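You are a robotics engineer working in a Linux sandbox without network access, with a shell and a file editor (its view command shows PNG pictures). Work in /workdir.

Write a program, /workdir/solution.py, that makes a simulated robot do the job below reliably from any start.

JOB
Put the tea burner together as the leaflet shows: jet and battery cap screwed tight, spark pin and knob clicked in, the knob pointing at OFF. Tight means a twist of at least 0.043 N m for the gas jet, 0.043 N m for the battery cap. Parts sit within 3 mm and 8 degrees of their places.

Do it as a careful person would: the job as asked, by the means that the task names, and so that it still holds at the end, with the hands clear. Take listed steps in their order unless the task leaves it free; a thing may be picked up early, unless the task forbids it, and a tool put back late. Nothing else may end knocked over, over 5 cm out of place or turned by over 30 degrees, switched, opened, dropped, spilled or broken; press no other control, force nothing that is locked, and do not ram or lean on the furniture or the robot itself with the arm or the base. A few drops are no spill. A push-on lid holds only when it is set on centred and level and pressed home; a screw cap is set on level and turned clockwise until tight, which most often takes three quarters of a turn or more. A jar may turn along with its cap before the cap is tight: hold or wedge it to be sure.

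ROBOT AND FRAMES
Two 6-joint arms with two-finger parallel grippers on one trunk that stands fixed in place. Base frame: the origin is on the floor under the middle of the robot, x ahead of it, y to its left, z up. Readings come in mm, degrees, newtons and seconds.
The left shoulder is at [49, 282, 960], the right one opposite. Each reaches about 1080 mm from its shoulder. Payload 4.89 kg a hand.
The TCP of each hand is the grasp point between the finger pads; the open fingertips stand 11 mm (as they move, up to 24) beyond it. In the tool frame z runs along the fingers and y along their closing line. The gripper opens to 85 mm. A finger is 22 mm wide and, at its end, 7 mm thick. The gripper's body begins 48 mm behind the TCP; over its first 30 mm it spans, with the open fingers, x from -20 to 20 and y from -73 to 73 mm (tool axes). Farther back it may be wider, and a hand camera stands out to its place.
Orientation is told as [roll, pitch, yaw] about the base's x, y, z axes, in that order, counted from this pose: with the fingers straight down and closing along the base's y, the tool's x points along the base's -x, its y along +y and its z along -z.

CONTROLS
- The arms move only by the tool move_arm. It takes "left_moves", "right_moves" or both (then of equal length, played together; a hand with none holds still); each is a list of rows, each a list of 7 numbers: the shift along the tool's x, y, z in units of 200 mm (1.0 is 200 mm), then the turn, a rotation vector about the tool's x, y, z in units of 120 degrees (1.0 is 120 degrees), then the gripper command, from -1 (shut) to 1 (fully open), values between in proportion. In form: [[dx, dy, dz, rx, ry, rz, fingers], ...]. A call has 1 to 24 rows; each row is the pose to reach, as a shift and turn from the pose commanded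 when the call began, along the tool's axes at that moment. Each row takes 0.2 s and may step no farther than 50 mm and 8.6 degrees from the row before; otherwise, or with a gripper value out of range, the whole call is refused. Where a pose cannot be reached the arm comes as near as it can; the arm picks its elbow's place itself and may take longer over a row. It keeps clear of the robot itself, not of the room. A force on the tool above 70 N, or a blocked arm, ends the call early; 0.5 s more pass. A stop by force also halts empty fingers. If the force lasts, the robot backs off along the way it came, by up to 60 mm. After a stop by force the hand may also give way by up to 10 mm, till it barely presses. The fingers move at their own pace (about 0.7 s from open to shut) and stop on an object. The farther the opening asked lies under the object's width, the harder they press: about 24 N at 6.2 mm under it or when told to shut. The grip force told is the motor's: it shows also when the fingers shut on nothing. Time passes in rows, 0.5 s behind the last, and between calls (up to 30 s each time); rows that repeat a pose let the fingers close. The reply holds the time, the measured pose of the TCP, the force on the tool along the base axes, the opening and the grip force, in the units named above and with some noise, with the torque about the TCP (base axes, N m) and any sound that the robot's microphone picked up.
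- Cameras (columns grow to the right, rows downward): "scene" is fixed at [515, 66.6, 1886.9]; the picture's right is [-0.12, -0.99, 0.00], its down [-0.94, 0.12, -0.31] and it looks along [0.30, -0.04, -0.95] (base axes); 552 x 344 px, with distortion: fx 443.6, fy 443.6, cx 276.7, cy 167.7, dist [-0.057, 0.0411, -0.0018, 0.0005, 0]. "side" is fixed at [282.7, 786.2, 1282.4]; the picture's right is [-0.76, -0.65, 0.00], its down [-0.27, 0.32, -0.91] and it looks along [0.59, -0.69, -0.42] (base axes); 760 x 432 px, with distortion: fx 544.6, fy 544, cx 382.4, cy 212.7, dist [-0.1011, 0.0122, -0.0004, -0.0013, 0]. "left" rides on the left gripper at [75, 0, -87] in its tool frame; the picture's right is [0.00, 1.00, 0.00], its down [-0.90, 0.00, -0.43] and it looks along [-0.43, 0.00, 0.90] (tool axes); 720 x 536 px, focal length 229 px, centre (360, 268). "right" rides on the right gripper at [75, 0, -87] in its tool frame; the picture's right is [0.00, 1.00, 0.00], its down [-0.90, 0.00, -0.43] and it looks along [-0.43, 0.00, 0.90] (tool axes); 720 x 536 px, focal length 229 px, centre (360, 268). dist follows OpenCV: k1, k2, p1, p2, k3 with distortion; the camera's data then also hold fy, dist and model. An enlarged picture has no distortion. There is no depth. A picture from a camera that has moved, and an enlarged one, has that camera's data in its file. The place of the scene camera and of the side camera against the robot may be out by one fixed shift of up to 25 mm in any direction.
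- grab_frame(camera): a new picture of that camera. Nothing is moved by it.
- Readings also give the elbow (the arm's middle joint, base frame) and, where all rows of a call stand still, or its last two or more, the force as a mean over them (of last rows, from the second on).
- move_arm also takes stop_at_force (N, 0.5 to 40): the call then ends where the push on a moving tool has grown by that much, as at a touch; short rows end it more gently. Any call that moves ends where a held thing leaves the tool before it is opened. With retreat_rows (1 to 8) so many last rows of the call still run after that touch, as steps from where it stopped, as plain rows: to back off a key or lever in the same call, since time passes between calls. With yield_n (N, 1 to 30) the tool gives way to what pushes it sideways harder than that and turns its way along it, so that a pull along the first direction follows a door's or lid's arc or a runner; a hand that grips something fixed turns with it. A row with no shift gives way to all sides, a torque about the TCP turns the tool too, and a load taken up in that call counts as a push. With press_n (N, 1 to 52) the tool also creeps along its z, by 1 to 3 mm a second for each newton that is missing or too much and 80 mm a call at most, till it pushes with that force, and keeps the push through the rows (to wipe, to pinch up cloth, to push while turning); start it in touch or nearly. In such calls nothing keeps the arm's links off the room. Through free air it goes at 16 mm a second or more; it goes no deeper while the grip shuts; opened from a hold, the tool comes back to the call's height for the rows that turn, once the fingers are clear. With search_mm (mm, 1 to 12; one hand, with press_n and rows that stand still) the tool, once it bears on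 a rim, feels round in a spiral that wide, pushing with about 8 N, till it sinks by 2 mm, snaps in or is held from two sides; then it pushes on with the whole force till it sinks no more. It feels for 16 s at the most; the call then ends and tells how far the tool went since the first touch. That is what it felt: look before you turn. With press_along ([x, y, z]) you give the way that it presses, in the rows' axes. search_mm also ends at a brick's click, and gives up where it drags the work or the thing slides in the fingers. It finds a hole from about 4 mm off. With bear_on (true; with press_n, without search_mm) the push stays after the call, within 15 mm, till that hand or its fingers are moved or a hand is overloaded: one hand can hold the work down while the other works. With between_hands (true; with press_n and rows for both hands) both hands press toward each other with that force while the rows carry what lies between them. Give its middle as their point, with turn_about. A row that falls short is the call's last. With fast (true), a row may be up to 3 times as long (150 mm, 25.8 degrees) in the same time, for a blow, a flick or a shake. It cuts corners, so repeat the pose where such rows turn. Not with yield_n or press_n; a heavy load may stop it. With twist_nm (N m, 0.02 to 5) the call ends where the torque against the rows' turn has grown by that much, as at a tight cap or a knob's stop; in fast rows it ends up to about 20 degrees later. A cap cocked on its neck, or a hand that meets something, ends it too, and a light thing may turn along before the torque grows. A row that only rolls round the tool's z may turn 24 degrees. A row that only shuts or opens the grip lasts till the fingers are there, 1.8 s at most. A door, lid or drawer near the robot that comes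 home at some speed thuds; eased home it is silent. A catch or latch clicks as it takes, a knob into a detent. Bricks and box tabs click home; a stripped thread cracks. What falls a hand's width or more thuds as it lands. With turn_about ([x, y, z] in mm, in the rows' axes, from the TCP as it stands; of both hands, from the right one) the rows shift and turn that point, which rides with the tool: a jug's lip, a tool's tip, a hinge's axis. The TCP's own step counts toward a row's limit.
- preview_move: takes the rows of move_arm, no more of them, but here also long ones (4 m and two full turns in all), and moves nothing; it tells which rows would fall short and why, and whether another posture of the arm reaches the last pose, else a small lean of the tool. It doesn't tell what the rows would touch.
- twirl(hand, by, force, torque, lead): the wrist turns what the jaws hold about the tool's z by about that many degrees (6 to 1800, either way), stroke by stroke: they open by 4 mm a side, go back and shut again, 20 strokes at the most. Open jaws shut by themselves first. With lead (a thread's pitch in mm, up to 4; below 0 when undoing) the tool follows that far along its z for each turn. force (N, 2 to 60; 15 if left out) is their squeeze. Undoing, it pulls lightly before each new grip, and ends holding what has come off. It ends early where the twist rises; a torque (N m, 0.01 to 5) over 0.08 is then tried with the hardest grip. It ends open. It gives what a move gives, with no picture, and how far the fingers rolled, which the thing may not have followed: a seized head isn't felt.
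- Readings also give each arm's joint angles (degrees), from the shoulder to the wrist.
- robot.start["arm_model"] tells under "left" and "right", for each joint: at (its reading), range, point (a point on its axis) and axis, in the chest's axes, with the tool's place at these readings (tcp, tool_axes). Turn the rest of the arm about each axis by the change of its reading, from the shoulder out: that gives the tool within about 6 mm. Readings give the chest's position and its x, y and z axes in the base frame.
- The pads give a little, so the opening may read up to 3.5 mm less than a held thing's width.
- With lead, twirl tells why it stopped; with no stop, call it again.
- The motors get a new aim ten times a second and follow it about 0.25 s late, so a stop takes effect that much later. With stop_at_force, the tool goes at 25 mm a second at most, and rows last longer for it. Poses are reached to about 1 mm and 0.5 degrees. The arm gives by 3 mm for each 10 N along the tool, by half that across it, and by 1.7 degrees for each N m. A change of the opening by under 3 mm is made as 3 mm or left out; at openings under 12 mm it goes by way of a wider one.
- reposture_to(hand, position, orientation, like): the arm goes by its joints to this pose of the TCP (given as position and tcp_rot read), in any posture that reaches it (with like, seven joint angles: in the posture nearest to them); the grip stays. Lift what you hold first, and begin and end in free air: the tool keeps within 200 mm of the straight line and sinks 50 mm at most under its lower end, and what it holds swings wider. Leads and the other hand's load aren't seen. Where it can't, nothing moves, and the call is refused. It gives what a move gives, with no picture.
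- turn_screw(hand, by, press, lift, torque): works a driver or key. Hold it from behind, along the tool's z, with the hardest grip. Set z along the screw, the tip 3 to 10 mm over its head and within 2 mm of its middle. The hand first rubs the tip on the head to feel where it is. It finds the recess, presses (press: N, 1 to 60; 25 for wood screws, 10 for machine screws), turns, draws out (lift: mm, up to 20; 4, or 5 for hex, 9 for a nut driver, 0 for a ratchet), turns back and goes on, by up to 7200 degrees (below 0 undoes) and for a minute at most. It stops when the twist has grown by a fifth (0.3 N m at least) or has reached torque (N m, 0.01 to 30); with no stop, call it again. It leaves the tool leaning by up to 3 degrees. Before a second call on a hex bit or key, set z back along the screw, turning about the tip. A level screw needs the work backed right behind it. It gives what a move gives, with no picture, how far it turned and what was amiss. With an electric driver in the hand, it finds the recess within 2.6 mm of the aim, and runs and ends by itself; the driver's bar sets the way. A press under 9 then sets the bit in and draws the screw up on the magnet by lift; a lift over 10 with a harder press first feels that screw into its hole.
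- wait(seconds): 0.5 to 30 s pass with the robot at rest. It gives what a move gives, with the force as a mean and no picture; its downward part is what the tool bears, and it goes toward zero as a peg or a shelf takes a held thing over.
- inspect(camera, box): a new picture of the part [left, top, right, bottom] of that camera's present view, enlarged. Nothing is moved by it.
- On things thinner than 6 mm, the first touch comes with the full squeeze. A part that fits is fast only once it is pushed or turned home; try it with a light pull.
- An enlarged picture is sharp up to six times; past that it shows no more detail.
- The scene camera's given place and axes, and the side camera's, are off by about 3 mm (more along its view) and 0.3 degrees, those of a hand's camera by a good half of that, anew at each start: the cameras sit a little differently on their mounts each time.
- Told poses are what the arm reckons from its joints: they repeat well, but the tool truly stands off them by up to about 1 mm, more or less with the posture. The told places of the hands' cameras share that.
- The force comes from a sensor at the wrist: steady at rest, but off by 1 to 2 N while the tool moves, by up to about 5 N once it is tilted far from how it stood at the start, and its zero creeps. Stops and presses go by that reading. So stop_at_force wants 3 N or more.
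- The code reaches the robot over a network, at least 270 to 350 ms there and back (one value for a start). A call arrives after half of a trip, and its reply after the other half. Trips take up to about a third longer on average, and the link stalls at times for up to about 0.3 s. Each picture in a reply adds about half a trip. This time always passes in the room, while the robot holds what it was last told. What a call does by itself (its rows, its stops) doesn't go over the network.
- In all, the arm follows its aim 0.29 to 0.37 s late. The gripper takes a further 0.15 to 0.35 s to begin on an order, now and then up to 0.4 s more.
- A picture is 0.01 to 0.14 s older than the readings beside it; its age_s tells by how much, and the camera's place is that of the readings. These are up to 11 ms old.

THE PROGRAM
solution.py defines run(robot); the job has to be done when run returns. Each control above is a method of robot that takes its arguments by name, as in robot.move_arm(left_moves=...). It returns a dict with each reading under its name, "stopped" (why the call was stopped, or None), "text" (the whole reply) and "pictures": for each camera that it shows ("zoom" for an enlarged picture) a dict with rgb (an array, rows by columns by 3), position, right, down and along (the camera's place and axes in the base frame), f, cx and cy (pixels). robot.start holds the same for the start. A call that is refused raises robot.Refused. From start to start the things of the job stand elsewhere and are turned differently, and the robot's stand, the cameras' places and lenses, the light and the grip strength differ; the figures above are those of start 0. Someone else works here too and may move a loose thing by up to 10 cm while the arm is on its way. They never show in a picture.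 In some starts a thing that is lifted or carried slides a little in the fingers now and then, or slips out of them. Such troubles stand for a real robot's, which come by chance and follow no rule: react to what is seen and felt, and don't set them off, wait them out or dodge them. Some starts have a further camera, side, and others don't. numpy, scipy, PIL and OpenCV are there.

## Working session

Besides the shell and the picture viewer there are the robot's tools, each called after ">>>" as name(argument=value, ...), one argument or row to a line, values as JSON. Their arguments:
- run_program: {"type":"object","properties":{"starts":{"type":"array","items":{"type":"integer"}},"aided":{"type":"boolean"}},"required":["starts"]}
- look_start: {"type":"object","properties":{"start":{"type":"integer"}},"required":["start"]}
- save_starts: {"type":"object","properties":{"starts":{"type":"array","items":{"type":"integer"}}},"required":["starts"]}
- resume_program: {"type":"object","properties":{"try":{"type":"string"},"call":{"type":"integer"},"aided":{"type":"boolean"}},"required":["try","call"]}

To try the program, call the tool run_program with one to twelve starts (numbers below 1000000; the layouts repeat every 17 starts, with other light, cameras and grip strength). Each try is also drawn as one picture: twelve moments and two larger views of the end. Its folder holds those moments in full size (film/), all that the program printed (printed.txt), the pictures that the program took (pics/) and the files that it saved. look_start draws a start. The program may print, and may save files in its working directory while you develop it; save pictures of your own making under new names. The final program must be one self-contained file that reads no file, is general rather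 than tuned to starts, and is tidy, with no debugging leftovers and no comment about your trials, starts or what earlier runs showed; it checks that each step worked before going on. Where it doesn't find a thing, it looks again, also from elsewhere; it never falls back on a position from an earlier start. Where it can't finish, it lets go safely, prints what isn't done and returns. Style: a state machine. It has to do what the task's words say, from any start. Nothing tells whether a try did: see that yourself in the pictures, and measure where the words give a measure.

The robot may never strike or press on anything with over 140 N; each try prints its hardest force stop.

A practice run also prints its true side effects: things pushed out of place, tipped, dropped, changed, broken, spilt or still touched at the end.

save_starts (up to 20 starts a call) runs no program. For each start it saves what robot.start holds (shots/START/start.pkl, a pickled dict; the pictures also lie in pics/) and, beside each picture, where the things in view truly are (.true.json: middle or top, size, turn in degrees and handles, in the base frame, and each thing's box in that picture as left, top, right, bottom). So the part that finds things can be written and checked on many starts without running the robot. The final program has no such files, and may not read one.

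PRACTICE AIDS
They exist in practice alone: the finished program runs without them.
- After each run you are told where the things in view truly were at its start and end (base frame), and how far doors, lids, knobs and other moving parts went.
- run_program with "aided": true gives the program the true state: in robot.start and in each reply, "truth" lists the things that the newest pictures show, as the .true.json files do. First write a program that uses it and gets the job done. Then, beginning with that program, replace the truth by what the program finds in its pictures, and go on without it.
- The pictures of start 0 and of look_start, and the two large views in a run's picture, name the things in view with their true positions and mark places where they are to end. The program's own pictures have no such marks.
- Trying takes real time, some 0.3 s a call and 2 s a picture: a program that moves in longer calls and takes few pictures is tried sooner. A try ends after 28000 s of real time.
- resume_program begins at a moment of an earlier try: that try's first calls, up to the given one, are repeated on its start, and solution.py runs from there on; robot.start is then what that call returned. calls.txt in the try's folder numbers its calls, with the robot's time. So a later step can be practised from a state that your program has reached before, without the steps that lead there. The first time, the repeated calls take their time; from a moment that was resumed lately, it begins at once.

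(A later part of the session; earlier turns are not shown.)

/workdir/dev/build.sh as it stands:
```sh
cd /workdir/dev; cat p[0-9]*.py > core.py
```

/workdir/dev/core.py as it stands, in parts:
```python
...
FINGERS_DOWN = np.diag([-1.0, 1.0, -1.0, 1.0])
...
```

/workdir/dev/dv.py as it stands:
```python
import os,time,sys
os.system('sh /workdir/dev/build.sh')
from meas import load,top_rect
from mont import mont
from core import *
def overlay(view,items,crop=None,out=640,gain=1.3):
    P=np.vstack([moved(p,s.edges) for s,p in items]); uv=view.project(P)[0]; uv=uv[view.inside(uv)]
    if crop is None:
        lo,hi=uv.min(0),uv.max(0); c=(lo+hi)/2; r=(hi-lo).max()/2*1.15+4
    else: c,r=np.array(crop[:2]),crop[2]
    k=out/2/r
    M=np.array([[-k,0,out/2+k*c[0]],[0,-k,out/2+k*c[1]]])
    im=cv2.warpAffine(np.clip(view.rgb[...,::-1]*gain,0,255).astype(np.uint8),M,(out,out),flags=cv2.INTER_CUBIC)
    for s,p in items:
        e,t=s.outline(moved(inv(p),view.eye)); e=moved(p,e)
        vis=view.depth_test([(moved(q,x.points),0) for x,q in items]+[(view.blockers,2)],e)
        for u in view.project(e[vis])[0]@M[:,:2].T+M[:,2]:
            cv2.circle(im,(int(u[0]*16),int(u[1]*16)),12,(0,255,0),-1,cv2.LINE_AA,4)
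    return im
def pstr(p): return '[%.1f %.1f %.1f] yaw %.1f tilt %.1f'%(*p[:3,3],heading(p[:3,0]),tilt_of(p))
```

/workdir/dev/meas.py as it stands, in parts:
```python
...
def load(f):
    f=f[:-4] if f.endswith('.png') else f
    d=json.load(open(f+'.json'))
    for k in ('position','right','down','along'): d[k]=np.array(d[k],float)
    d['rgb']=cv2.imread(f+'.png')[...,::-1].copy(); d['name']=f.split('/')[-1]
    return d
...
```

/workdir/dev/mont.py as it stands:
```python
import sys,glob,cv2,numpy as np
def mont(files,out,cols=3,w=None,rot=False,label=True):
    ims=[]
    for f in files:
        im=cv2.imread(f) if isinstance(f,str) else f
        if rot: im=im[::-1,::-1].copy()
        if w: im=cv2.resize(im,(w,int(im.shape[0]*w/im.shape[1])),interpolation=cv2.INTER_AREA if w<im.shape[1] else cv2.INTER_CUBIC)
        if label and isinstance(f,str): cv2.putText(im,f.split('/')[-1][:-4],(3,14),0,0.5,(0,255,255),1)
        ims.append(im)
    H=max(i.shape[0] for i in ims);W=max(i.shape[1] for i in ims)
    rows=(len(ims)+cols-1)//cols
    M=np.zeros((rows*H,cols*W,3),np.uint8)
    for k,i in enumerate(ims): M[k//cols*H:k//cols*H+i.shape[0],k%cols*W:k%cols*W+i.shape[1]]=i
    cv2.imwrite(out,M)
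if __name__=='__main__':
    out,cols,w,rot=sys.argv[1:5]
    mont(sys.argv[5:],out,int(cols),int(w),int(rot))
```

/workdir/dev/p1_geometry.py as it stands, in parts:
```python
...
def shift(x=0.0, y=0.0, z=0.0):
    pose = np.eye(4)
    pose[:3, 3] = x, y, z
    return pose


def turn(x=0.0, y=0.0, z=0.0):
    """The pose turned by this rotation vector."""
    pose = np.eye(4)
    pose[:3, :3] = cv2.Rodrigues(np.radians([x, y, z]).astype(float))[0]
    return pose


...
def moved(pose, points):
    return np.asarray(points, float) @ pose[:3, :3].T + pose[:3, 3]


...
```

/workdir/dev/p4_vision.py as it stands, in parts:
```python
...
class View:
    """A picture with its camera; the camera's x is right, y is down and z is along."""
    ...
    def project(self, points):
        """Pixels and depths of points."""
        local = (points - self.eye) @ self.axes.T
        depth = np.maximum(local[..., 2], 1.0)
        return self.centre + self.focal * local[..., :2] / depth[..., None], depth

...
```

>>> run_program(
  starts=[1],
  aided=true,
)

```text
start 1: the program ran to its end; ended at 36 s after 22 calls; force stops 0; side effects: none; picture: runs/008_start1/film.png
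truly, at the start (base frame, mm): tea burner body middle [840.0, -161.0, 785.0], turned -93.0 degrees; drip ring middle [1028.0, -494.0, 748.0], turned -9.0 degrees; burner cup middle [919.0, -356.0, 756.0], turned -68.0 degrees; flame ring middle [797.0, -341.0, 748.0], turned -90.0 degrees; burner cap middle [759.0, -459.0, 746.0], turned -45.0 degrees; pan support middle [904.0, 171.0, 772.0], turned 169.0 degrees; tea pan trivet middle [701.0, 317.0, 750.0], turned 77.0 degrees; knob collar middle [695.0, -362.0, 744.0], turned 54.0 degrees; battery middle [622.0, 115.0, 765.0], turned -143.0 degrees; gas jet middle [648.0, -249.0, 746.0], turned 60.0 degrees; spark pin middle [743.0, -8.0, 745.0], turned 166.0 degrees; gas knob middle [960.0, 5.0, 753.0], turned 20.0 degrees; battery cap middle [820.0, 12.0, 752.0], turned -97.0 degrees; parts block middle [725.0, 30.0, 751.0], turned -90.0 degrees
truly, at the end (base frame, mm): tea burner body middle [840.0, -161.0, 785.0], turned -93.0 degrees; drip ring middle [1028.0, -494.0, 748.0], turned -9.0 degrees; burner cup middle [919.0, -356.0, 756.0], turned -68.0 degrees; flame ring middle [797.0, -341.0, 748.0], turned -90.0 degrees; burner cap middle [759.0, -459.0, 746.0], turned -45.0 degrees; pan support middle [904.0, 171.0, 772.0], turned 169.0 degrees; tea pan trivet middle [701.0, 317.0, 750.0], turned 77.0 degrees; knob collar middle [695.0, -362.0, 744.0], turned 54.0 degrees; battery middle [622.0, 115.0, 765.0], turned -143.0 degrees; gas jet middle [648.0, -249.0, 746.0], turned 60.0 degrees; spark pin middle [743.0, -8.0, 745.0], turned 166.0 degrees; gas knob middle [960.0, 5.0, 753.0], turned 20.0 degrees; battery cap middle [820.0, 12.0, 752.0], turned -97.0 degrees; parts block middle [725.0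, 30.0, 751.0], turned -90.0 degrees
2.9 [760.2, -620.2, 860.0] [0.1, 0.1, 0.0] [0.3, -0.6, 0.4] [0.07, 0.05, 0.0] 85.3 0.0 None
4.2 [760.2, -620.2, 860.2] [0.0, 0.0, 0.0] [0.4, -0.6, 0.5] [0.09, 0.06, 0.01] 85.3 0.1 None
6.2 [760.2, -620.2, 860.2] [0.0, 0.0, 0.0] [0.4, -0.5, 0.3] [0.06, 0.06, 0.0] 50.4 0.0 None
8.4 [760.2, -620.2, 860.2] [0.0, 0.0, 0.0] [0.5, -0.7, 0.2] [0.1, 0.09, 0.0] 12.4 0.0 None
10.4 [760.2, -620.2, 860.2] [0.0, 0.0, 0.0] [0.5, -0.5, 0.1] [0.06, 0.08, 0.0] 0.0 24.0 None
12.2 [760.2, -619.7, 780.5] [0.0, 0.0, 0.0] [-0.3, -0.2, 0.7] [0.03, -0.04, 0.0] 0.0 24.5 None
15.2 [760.3, -619.7, 764.2] [0.0, 0.0, 0.0] [0.4, -0.6, 1.0] [0.08, 0.07, 0.0] 0.0 24.4 stopped in row 10 (right hand): the force on the tool changed by as much as was asked; the commanded pose now lies on the row's line, as far along as the tool got
16.4 [760.3, -619.7, 764.2] [0.0, 0.0, 0.0] [0.7, -0.6, 0.2] [0.08, 0.1, 0.0] 0.0 24.3 None
18.2 [759.2, -619.8, 779.7] [0.0, -0.1, 0.0] [-0.4, 0.1, -0.6] [0.0, -0.06, -0.01] 85.3 0.0 None
19.4 [759.4, -619.9, 757.3] [0.0, -0.1, 0.0] [0.5, -0.6, 0.9] [0.07, 0.07, 0.0] 85.3 0.1 None
22.3 [759.6, -620.1, 751.2] [0.0, -0.1, 0.0] [0.5, -0.8, 1.2] [0.12, 0.08, 0.01] 85.3 0.1 stopped in row 10 (right hand): the force on the tool changed by as much as was asked; the commanded pose now lies on the row's line, as far along as the tool got
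23.6 [759.6, -620.1, 751.2] [0.0, -0.1, 0.0] [0.2, -0.6, 0.9] [0.11, 0.03, 0.0] 85.3 0.0 None
27.2 [649.9, -200.4, 1000.0] [-0.1, -0.1, 0.0] [-0.4, -0.4, -0.3] [0.06, -0.05, 0.0] 85.3 0.0 None
31.0 [650.0, 59.9, 1060.1] [-0.4, 59.8, 89.5] [1.5, -0.4, 1.1] [0.09, 0.16, -0.21] 85.3 0.0 None
time: 31.0
left_position: [650.0, 59.9, 1060.1]
left_tcp_rot: [-0.4, 59.8, 89.5]
left_wrist_force: [1.5, -0.4, 1.1]
left_torque: [0.09, 0.16, -0.21]
left_grip_width: 85.3
left_gripper_force: 0.0
left_joint angles: [1.6, 20.2, 0.0, 97.4, 120.3, 30.2, 92.9]
left_elbow: [206.9, 409.1, 1359.1]
right_position: [649.9, -200.5, 1000.1]
right_tcp_rot: [0.0, -0.1, 0.0]
right_wrist_force: [0.0, -0.8, -0.3]
right_torque: [0.11, -0.01, 0.0]
right_grip_width: 85.3
right_gripper_force: 0.0
right_joint angles: [8.1, 19.4, 0.0, 88.2, 107.7, 90.0, 8.1]
right_elbow: [199.2, -392.9, 1360.9]
left joints allow a turn about the tool's z of: [260.0, -80.0]
chest position: [0.0, -0.1, 960.0]
chest axes: [[1.0, 0.0, 0.0], [0.0, 1.0, 0.0], [0.0, 0.0, 1.0]]
```

```bash
cd /workdir/runs/; R=$(ls -d * | tail -1); cat $R/printed.txt | head -14; ls $R/pics/*.png;  python3 /workdir/dev/mont.py /tmp/a.png 3 640 1 $(ls $R/pics/*.png | grep -v 000_)
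```

```text
2.9 [760.2, -620.2, 860.0] [0.1, 0.1, 0.0] [0.3, -0.6, 0.4] [0.07, 0.05, 0.0] 85.3 0.0 None
4.2 [760.2, -620.2, 860.2] [0.0, 0.0, 0.0] [0.4, -0.6, 0.5] [0.09, 0.06, 0.01] 85.3 0.1 None
6.2 [760.2, -620.2, 860.2] [0.0, 0.0, 0.0] [0.4, -0.5, 0.3] [0.06, 0.06, 0.0] 50.4 0.0 None
8.4 [760.2, -620.2, 860.2] [0.0, 0.0, 0.0] [0.5, -0.7, 0.2] [0.1, 0.09, 0.0] 12.4 0.0 None
10.4 [760.2, -620.2, 860.2] [0.0, 0.0, 0.0] [0.5, -0.5, 0.1] [0.06, 0.08, 0.0] 0.0 24.0 None
12.2 [760.2, -619.7, 780.5] [0.0, 0.0, 0.0] [-0.3, -0.2, 0.7] [0.03, -0.04, 0.0] 0.0 24.5 None
15.2 [760.3, -619.7, 764.2] [0.0, 0.0, 0.0] [0.4, -0.6, 1.0] [0.08, 0.07, 0.0] 0.0 24.4 stopped in row 10 (right hand): the force on the tool changed by as much as was asked; the commanded pose now lies on the row's line, as far along as the tool got
16.4 [760.3, -619.7, 764.2] [0.0, 0.0, 0.0] [0.7, -0.6, 0.2] [0.08, 0.1, 0.0] 0.0 24.3 None
18.2 [759.2, -619.8, 779.7] [0.0, -0.1, 0.0] [-0.4, 0.1, -0.6] [0.0, -0.06, -0.01] 85.3 0.0 None
19.4 [759.4, -619.9, 757.3] [0.0, -0.1, 0.0] [0.5, -0.6, 0.9] [0.07, 0.07, 0.0] 85.3 0.1 None
22.3 [759.6, -620.1, 751.2] [0.0, -0.1, 0.0] [0.5, -0.8, 1.2] [0.12, 0.08, 0.01] 85.3 0.1 stopped in row 10 (right hand): the force on the tool changed by as much as was asked; the commanded pose now lies on the row's line, as far along as the tool got
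23.6 [759.6, -620.1, 751.2] [0.0, -0.1, 0.0] [0.2, -0.6, 0.9] [0.11, 0.03, 0.0] 85.3 0.0 None
27.2 [649.9, -200.4, 1000.0] [-0.1, -0.1, 0.0] [-0.4, -0.4, -0.3] [0.06, -0.05, 0.0] 85.3 0.0 None
31.0 [650.0, 59.9, 1060.1] [-0.4, 59.8, 89.5] [1.5, -0.4, 1.1] [0.09, 0.16, -0.21] 85.3 0.0 None
008_start1/pics/000_left.png
008_start1/pics/000_right.png
008_start1/pics/000_scene.png
008_start1/pics/000_side.png
008_start1/pics/003_zoom.png
008_start1/pics/006_zoom.png
008_start1/pics/008_zoom.png
008_start1/pics/010_zoom.png
008_start1/pics/024_left.png
008_start1/pics/026_left.png
008_start1/pics/027_side.png
```

View /tmp/a.png

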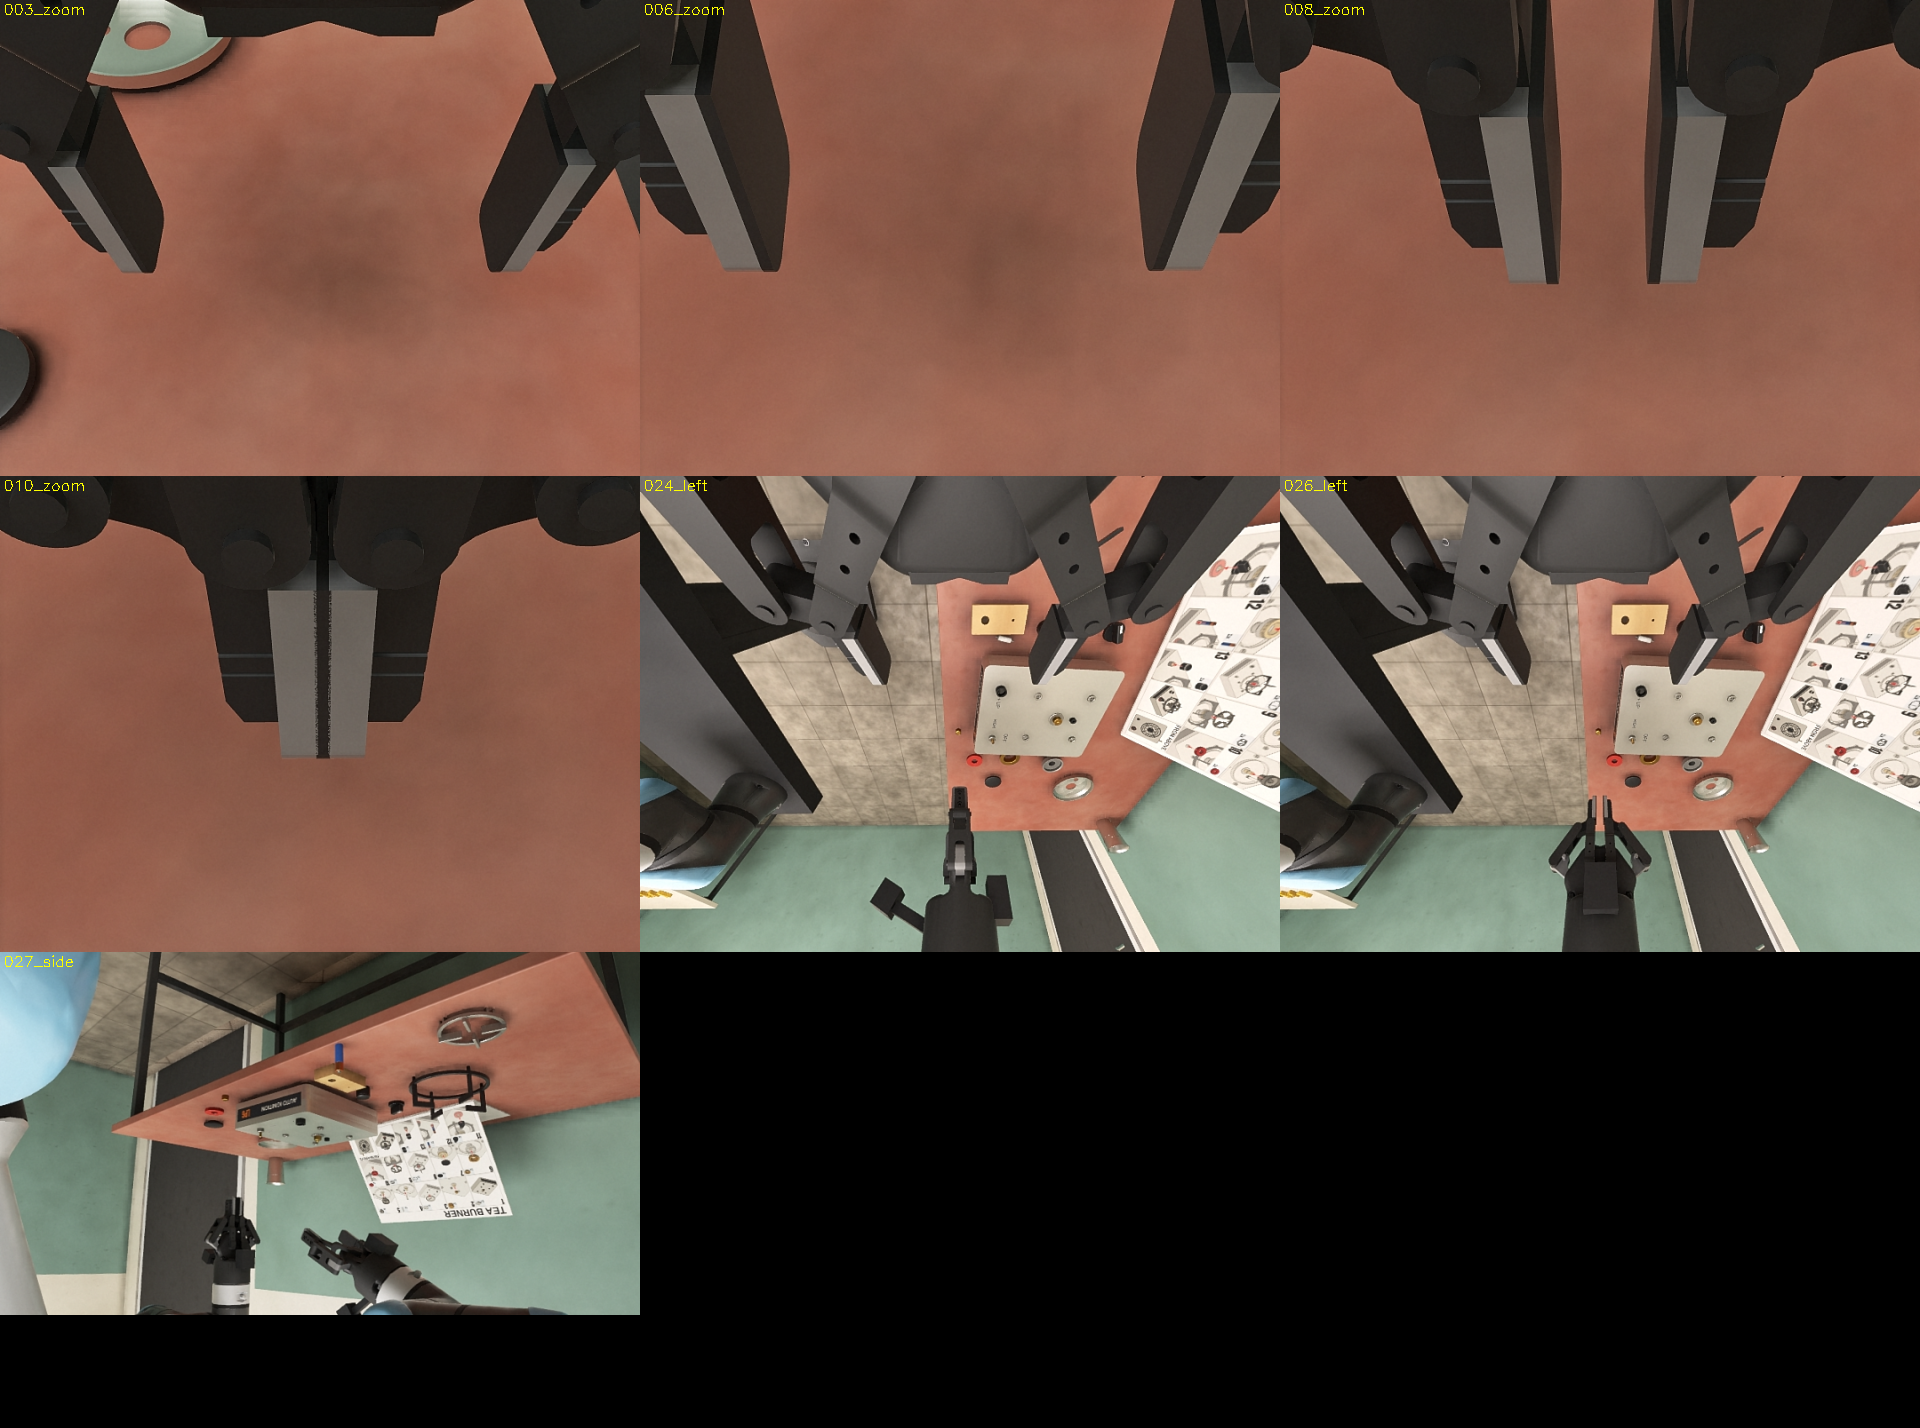

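```bash
cd /workdir/dev; cat > m4.py <<'E'
from dv import *
D='/workdir/runs/008_start1/pics/'
def plane(v,T,ax,off,ra,zz,sc,g=10,gain=2.0):
    a=np.arange(ra[0],ra[1],1/sc); z=np.arange(zz[0],zz[1],1/sc)
    A,Z=np.meshgrid(a,z); P=np.zeros(A.shape+(3,)); P[...,ax]=A; P[...,1-ax]=off; P[...,2]=Z
    uv=v.project(moved(T,P))[0].astype(np.float32)
    im=np.clip(cv2.remap(v.rgb,uv[...,0],uv[...,1],cv2.INTER_CUBIC)[...,::-1]*gain,0,255).astype(np.uint8)
    for r in np.arange(int(ra[0]/g)*g,ra[1],g):
        k=int(round((r-ra[0])*sc)); im[::4,k]=(0,255,0); cv2.putText(im,'%g'%r,(k,10),0,.3,(0,0,255))
    for r in np.arange(int(zz[0]/g)*g,zz[1],g):
        k=int(round((r-zz[0])*sc)); im[k,::4]=(0,255,0); cv2.putText(im,'%g'%r,(0,k),0,.3,(0,0,255))
    return im
T=shift(649.9,-200.5,1000.1)@FINGERS_DOWN
T2=shift(650,-200,1000)@turn(z=90)@FINGERS_DOWN
T3=shift(760.2,-620.2,860.2)@FINGERS_DOWN
ims=[plane(View(load(D+'024_left')),T,0,15,(-90,130),(-170,30),2.9),plane(View(load(D+'026_left')),T2,1,-10,(-100,100),(-170,30),2.9),plane(View(load(D+'003_zoom')),T3,1,11,(-80,80),(-60,30),4),plane(View(load(D+'008_zoom')),T3,1,11,(-32,32),(-25,30),10,5),plane(View(load(D+'003_zoom')),T3,1,11,(20,84),(-40,15),10,5),plane(View(load(D+'003_zoom')),T3,0,42.65,(-20,20),(-35,20),10,5)]
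mont(ims,'/tmp/a.png',3)
E
python3 m4.py
```

```text
(no output)
```

View /tmp/a.png

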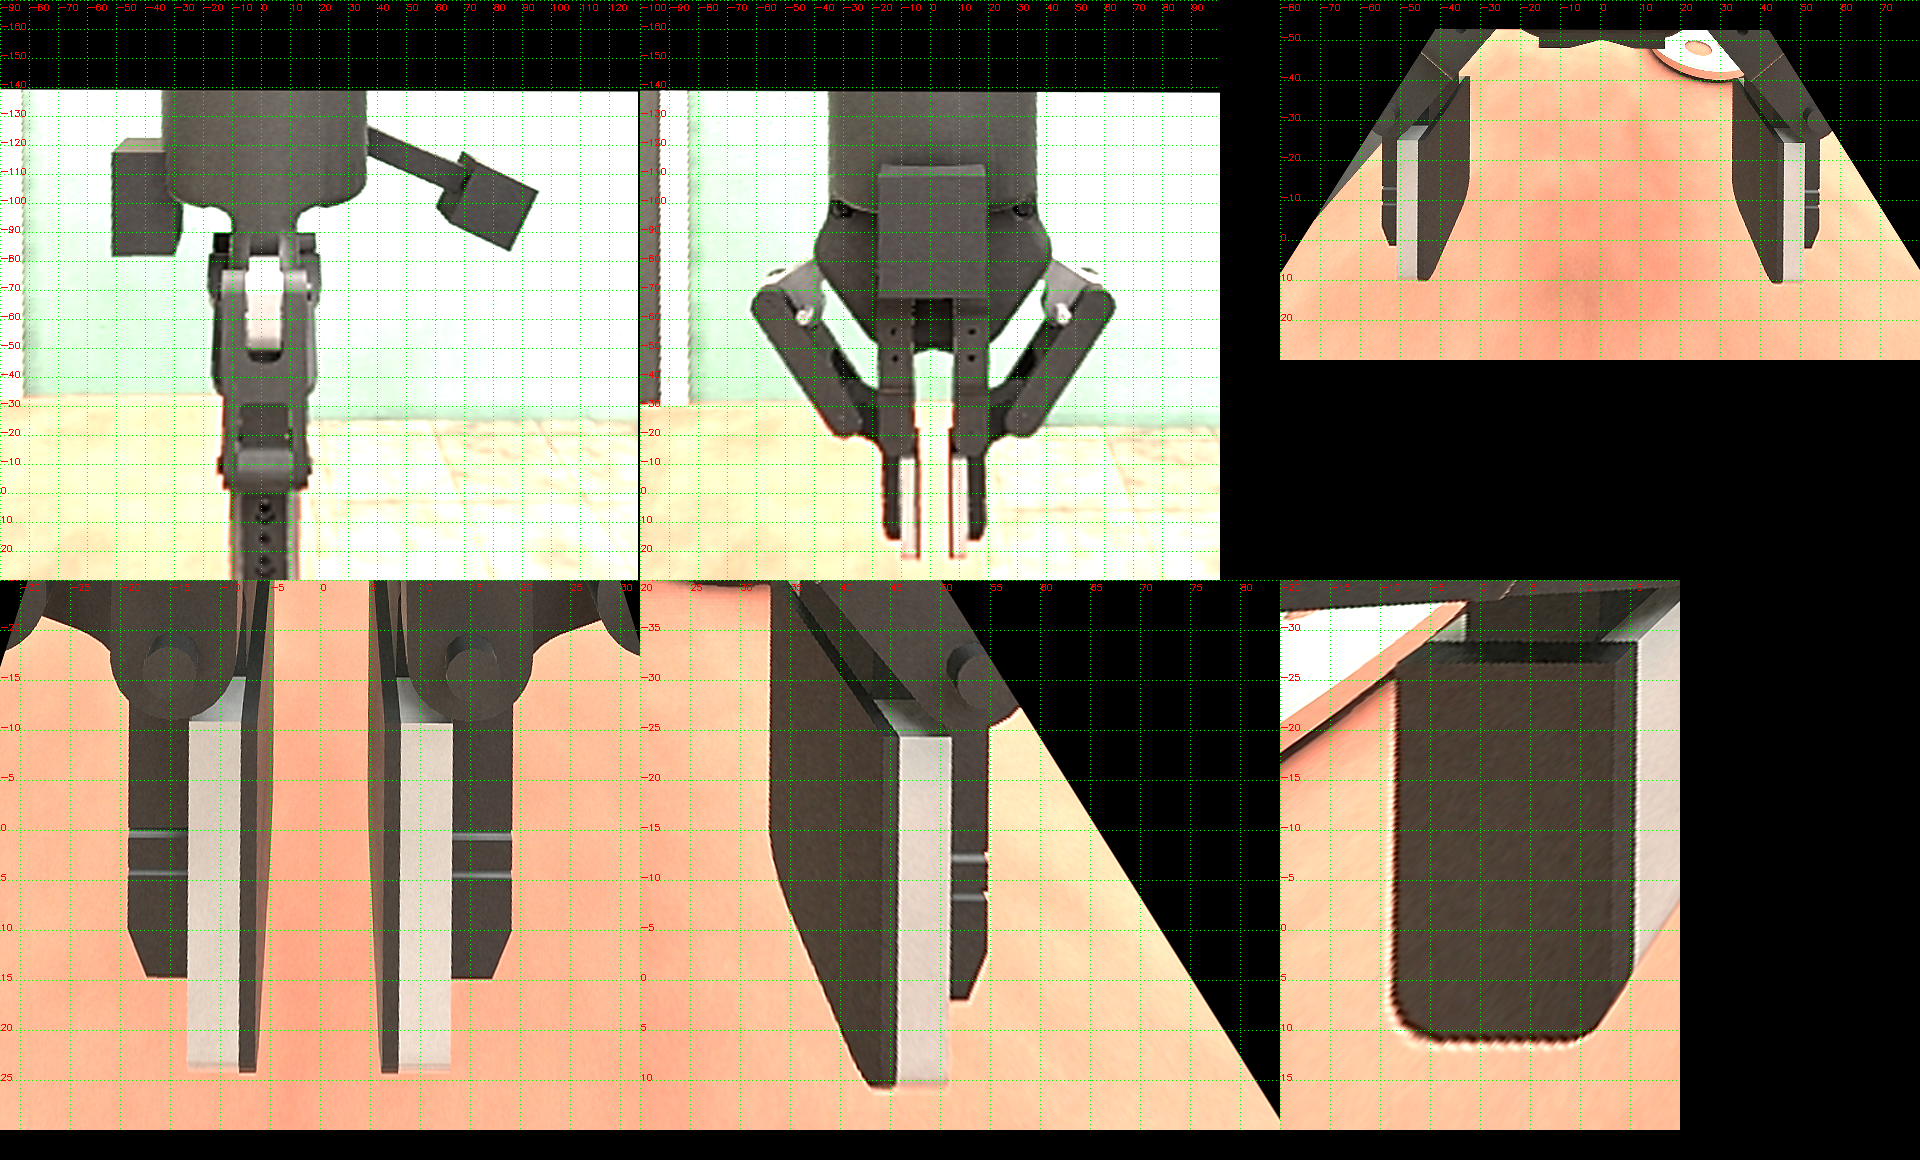

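```bash
cd /workdir; ls; ls dev runs; cat dev/build.sh; cat dev/p1_geometry.py dev/p2_shapes.py dev/p3_parts.py
```

```text
dev
pics
runs
shots
solution.py
start0
summ.py
dev:
build.sh
core.py
dv.py
e1.py
e2.py
e3.py
e4.py
e5.py
kin0.py
lib0.py
m1.py
m2.py
m3.py
m4.py
meas.py
mont.py
p1_geometry.py
p2_shapes.py
p3_parts.py
p4_vision.py
t1.py
vs.py

runs:
002_start0
003_start0
004_start0
006_start1
007_start11
007_start12
008_start1
cd /workdir/dev; cat p[0-9]*.py > core.py
"""Puts the tea burner together as its leaflet shows.

Lengths are in mm, angles in degrees, and a pose is a 4 x 4 matrix in the base frame.
"""
import math

import cv2
import numpy as np
from scipy.spatial.transform import Rotation

# ---------------------------------------------------------------- poses

UP = np.array([0.0, 0.0, 1.0])
FINGERS_DOWN = np.diag([-1.0, 1.0, -1.0, 1.0])


def shift(x=0.0, y=0.0, z=0.0):
    pose = np.eye(4)
    pose[:3, 3] = x, y, z
    return pose


def turn(x=0.0, y=0.0, z=0.0):
    """The pose turned by this rotation vector."""
    pose = np.eye(4)
    pose[:3, :3] = cv2.Rodrigues(np.radians([x, y, z]).astype(float))[0]
    return pose


def turn_of(pose):
    return np.degrees(Rotation.from_matrix(pose[:3, :3]).as_rotvec())


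def inv(pose):
    return np.linalg.inv(pose)


def moved(pose, points):
    return np.asarray(points, float) @ pose[:3, :3].T + pose[:3, 3]


def turned_about(pose, point, rotation):
    return shift(*point) @ rotation @ shift(*-np.asarray(point, float)) @ pose


def norm(vector):
    return float(np.linalg.norm(vector))


def unit(vectors):
    vectors = np.asarray(vectors, float)
    return vectors / (np.linalg.norm(vectors, axis=-1, keepdims=True) + 1e-12)


def wrap(angle, period=360.0):
    return (angle + period / 2) % period - period / 2


def heading(vector):
    return math.degrees(math.atan2(vector[1], vector[0]))


def angle_between(a, b):
    return math.degrees(math.acos(np.clip(unit(a) @ unit(b), -1.0, 1.0)))


def tilt_of(pose):
    return angle_between(pose[:3, 2], UP)


def swing(a, b):
    """The shortest turn that takes direction a to direction b."""
    axis = np.cross(a, b)
    if norm(axis) < 1e-9:
        axis = np.cross(a, [0.6, 0.8, 0.0])
    return turn(*unit(axis) * angle_between(a, b))


# ---------------------------------------------------------------- shapes

TABLE, BLACK, GREY, BRASS, RED, WOOD, BLUE, OTHER, UNSEEN = range(9)


class Shape:
    """A solid as surface points with their paint, sharp edges, and round walls."""

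    def __init__(self, *pieces):
        self.points = np.zeros((0, 3))
        self.paint = np.zeros(0, int)
        self.edges = np.zeros((0, 3))
        self.tangents = np.zeros((0, 3))
        self.walls = []
        for piece in pieces:
            self.add(piece.points, piece.paint, piece.edges, piece.tangents, piece.walls)

    def add(self, points=(), paint=0, edges=(), tangents=(), walls=()):
        points = np.reshape(points, (-1, 3))
        self.points = np.vstack([self.points, points])
        self.paint = np.concatenate([self.paint, np.broadcast_to(paint, len(points))])
        self.edges = np.vstack([self.edges, np.reshape(edges, (-1, 3))])
        self.tangents = np.vstack([self.tangents, np.reshape(tangents, (-1, 3))])
        self.walls += list(walls)
        return self

    def at(self, pose):
        walls = [(pose @ frame, a, b) for frame, a, b in self.walls]
        return Shape().add(moved(pose, self.points), self.paint, moved(pose, self.edges),
                           self.tangents @ pose[:3, :3].T, walls)

    def around(self, *angles):
        return Shape(*[self.at(turn(z=a)) for a in angles])

    def where(self, keep):
        on_face, on_edge = keep(self.points), keep(self.edges)
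        return Shape().add(self.points[on_face], self.paint[on_face], self.edges[on_edge],
                           self.tangents[on_edge], self.walls)

    def without_edges(self):
        return Shape().add(self.points, self.paint)

    def outline(self, eye):
        """Edge points and tangents as seen from eye, with the sides of round walls."""
        edges, tangents = [self.edges], [self.tangents]
        for frame, (r0, z0), (r1, z1) in self.walls:
            ex, ey, ez = moved(inv(frame), eye)
            cosine = (r0 + (r1 - r0) * (ez - z0) / (z1 - z0)) / max(math.hypot(ex, ey), 1e-6)
            if abs(cosine) >= 1:
                continue
            for side in (-1, 1):
                a = math.atan2(ey, ex) + side * math.acos(cosine)
                ends = moved(frame, [[r * math.cos(a), r * math.sin(a), z] for r, z in ((r0, z0), (r1, z1))])
                line = spaced(ends[0], ends[1], 1.0)
                edges.append(line)
                tangents.append(np.tile(unit(ends[1] - ends[0]), (len(line), 1)))
        return np.vstack(edges), np.vstack(tangents)


def spaced(a, b, step):
    a, b = np.asarray(a, float), np.asarray(b, float)
    count = max(1, math.ceil(norm(b - a) / step))
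    return a + np.outer((np.arange(count) + 0.5) / count, b - a)


def circle(radius, z, step):
    a = np.linspace(0, 2 * np.pi, max(8, math.ceil(2 * np.pi * radius / step)), endpoint=False)
    return np.stack([radius * np.cos(a), radius * np.sin(a), np.full(len(a), float(z))], 1)


def lathe(paint, *profile, step=0.7):
    """A profile of (radius, height) corners turned round z; an outer wall runs upward."""
    shape = Shape()
    for a, b in zip(profile, profile[1:]):
        shape.add(np.vstack([circle(r, z, step) for r, z in [a, *spaced(a, b, step), b]]), paint)
        if b[1] > a[1] + 1.5:
            shape.add(walls=[(np.eye(4), a, b)])
    for r, z in dict.fromkeys(profile):
        if r > 0:
            rim = circle(r, z, 1.0)
            shape.add(edges=rim, tangents=unit(np.cross(UP, rim)))
    return shape


def prism(paint, corners, z0, z1, step=0.7, upright_edges=True):
    """A convex outline, counterclockwise, drawn up from z0 to z1."""
    shape = Shape()
    corners = np.array(corners, float)
    low, high = corners.min(0), corners.max(0)
    face = np.stack(np.meshgrid(*[spaced([a], [b], step)[:, 0] for a, b in zip(low, high)]), -1).reshape(-1, 2)
    heights = np.linspace(z0, z1, math.ceil((z1 - z0) / step) + 1)
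    for a, b in zip(corners, np.roll(corners, -1, 0)):
        face = face[(face - a) @ [a[1] - b[1], b[0] - a[0]] >= 0]
        side = np.vstack([a, spaced(a, b, step)])
        shape.add(np.column_stack([np.tile(side, (len(heights), 1)), np.repeat(heights, len(side))]), paint)
        lines = [((*a, z), (*b, z)) for z in (z0, z1)] + [((*a, z0), (*a, z1))] * upright_edges
        for start, end in lines:
            line = spaced(start, end, 1.0)
            shape.add(edges=line, tangents=np.tile(unit(np.subtract(end, start)), (len(line), 1)))
    for z in (z0, z1):
        shape.add(np.column_stack([face, np.full(len(face), float(z))]), paint)
    return shape


def box(paint, x0, x1, y0, y1, z0, z1, step=0.7):
    return prism(paint, [(x0, y0), (x1, y0), (x1, y1), (x0, y1)], z0, z1, step)


def hexagon(across_flats):
    return [moved(turn(z=a), [across_flats / math.sqrt(3), 0, 0])[:2] for a in range(30, 390, 60)]


def rounded(x0, x1, y0, y1, radius):
    middles = [(x1 - radius, y1 - radius), (x0 + radius, y1 - radius),
               (x0 + radius, y0 + radius), (x1 - radius, y0 + radius)]
    return [moved(shift(*m) @ turn(z=90 * k + a), [radius, 0, 0])[:2]
            for k, m in enumerate(middles) for a in (0, 30, 60, 90)]


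# ---------------------------------------------------------------- the things of the job
# Each shape stands on z = 0. The body's origin is under its burner, and x points to its back.

DECK = 70.0
PIN_SOCKET = (36.0, 0.0)
VALVE = (-134.0, -60.0)
BATTERY_TUBE = (-134.0, 65.0)
DIAGONALS = (45, 135, 225, 315)

BODY = Shape(
    prism(GREY, rounded(-169, 101, -115, 115, 14), 8, DECK, 1.4, upright_edges=False),
    Shape(
        lathe(GREY, (15.5, 0), (15.5, 2), (14.7, 3), (9, 3)),
        lathe(BRASS, (9, 3), (9, 12), (8, 13), (3, 13), (3, 17), (2, 18), (0, 18)),
        lathe(BLACK, (6.5, 0), (6.5, 8), (2.6, 8), (2, 7)).at(shift(*PIN_SOCKET)),
        lathe(GREY, (7.5, 0), (7.5, 5), (4.5, 5), (4, 1)).at(shift(77)).around(*DIAGONALS),
        lathe(GREY, (8, 0), (8, 7), (7, 8), (3, 8)).at(shift(*VALVE)),
        lathe(BRASS, (3, 8), (3, 19), (2, 20), (0, 20)).at(shift(*VALVE)),
        lathe(BLACK, (11, 0), (11, 12), (9, 12), (7.8, 11), (7.8, 0)).at(shift(*BATTERY_TUBE)),
    ).at(shift(z=DECK)))

SHAPES = {
    'body': BODY,
    'gas jet': Shape(prism(BRASS, hexagon(14), 0, 10), prism(BRASS, hexagon(9), 10, 11.5).where(lambda p: p[:, 2] > 11.4)),
    'drip ring': Shape(
        lathe(GREY, (53, 0), (63.5, 5.5), (65.5, 16), (63.3, 16), (62, 7), (52, 2), (16.6, 2))
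        .where(lambda p: np.hypot(p[:, 0] - PIN_SOCKET[0], p[:, 1]) > 7.3),
        lathe(GREY, (7.3, 2), (7.3, 1.9)).at(shift(*PIN_SOCKET))),
    'spark pin': Shape(
        lathe(GREY, (0, 0), (1.75, 0), (1.75, 7), (5, 7), (5, 32), (4, 33), (1, 33), (1, 39), (0, 39))),
    'burner cup': lathe(GREY, (9.5, 0), (15, 0), (15, 11.5), (29, 21), (29, 33), (25.5, 33), (24.7, 26), (9.5, 26), (9.5, 0)),
    'flame ring': lathe(BRASS, (17.7, 0), (24.2, 0), (24.2, 6), (29, 6), (29, 16), (18.7, 16), (17.7, 15), (17.7, 0)),
    'burner cap': lathe(BLACK, (0, 0), (17.2, 0), (17.2, 6), (27, 6), (27, 11), (0, 12)),
    'pan support': Shape(
        lathe(BLACK, (73.5, 9), (80.5, 9), (80.5, 16), (73.5, 16), (73.5, 9)),
        Shape(lathe(BLACK, (0, 0), (3.3, 0), (3.3, 9)).at(shift(77)), box(BLACK, 72, 82, -2.5, 2.5, 16, 52),
              box(BLACK, 37, 82, -2.5, 2.5, 52, 64)).around(*DIAGONALS)),
    'trivet': Shape(
        lathe(GREY, (45, 7), (52, 7), (52, 13), (45, 13), (45, 7)),
        box(GREY, 15.5, 51, -2.3, 2.3, 11, 21).around(0, 90, 180, 270),
        Shape(box(GREY, 45, 52, 3.5, 8, 0, 7), box(GREY, 45, 52, -8, -3.5, 0, 7)).around(*DIAGONALS)),
    'knob collar': lathe(RED, (8.5, 0), (24, 0), (24, 8), (9.3, 8), (8.5, 7), (8.5, 0)),
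    'gas knob': Shape(lathe(BLACK, (0, 0), (19, 0), (19, 8), (0, 8)), box(BLACK, -19, 19, -6, 6, 8, 25),
                      box(GREY, 3, 17, -1.5, 1.5, 25.9, 26)),
    'battery': Shape(lathe(BLUE, (0, 0), (7.1, 0), (7.1, 34)), lathe(RED, (7.1, 34), (7.1, 49), (2.7, 49)),
                     lathe(GREY, (2.7, 49), (2.7, 50), (0, 50))),
    'battery cap': lathe(BLACK, (11.5, 0), (15, 0), (15, 22), (13, 24), (0, 24)),
    'block': Shape(box(WOOD, -50, 50, -25, 25, 0, 22).where(lambda p: np.hypot(p[:, 0] + 26, p[:, 1]) > 7.5),
                   lathe(OTHER, (7.5, 22), (7.5, 21.9)).at(shift(-26)), lathe(OTHER, (2.4, 22), (2.4, 21.9)).at(shift(26))),
}
```

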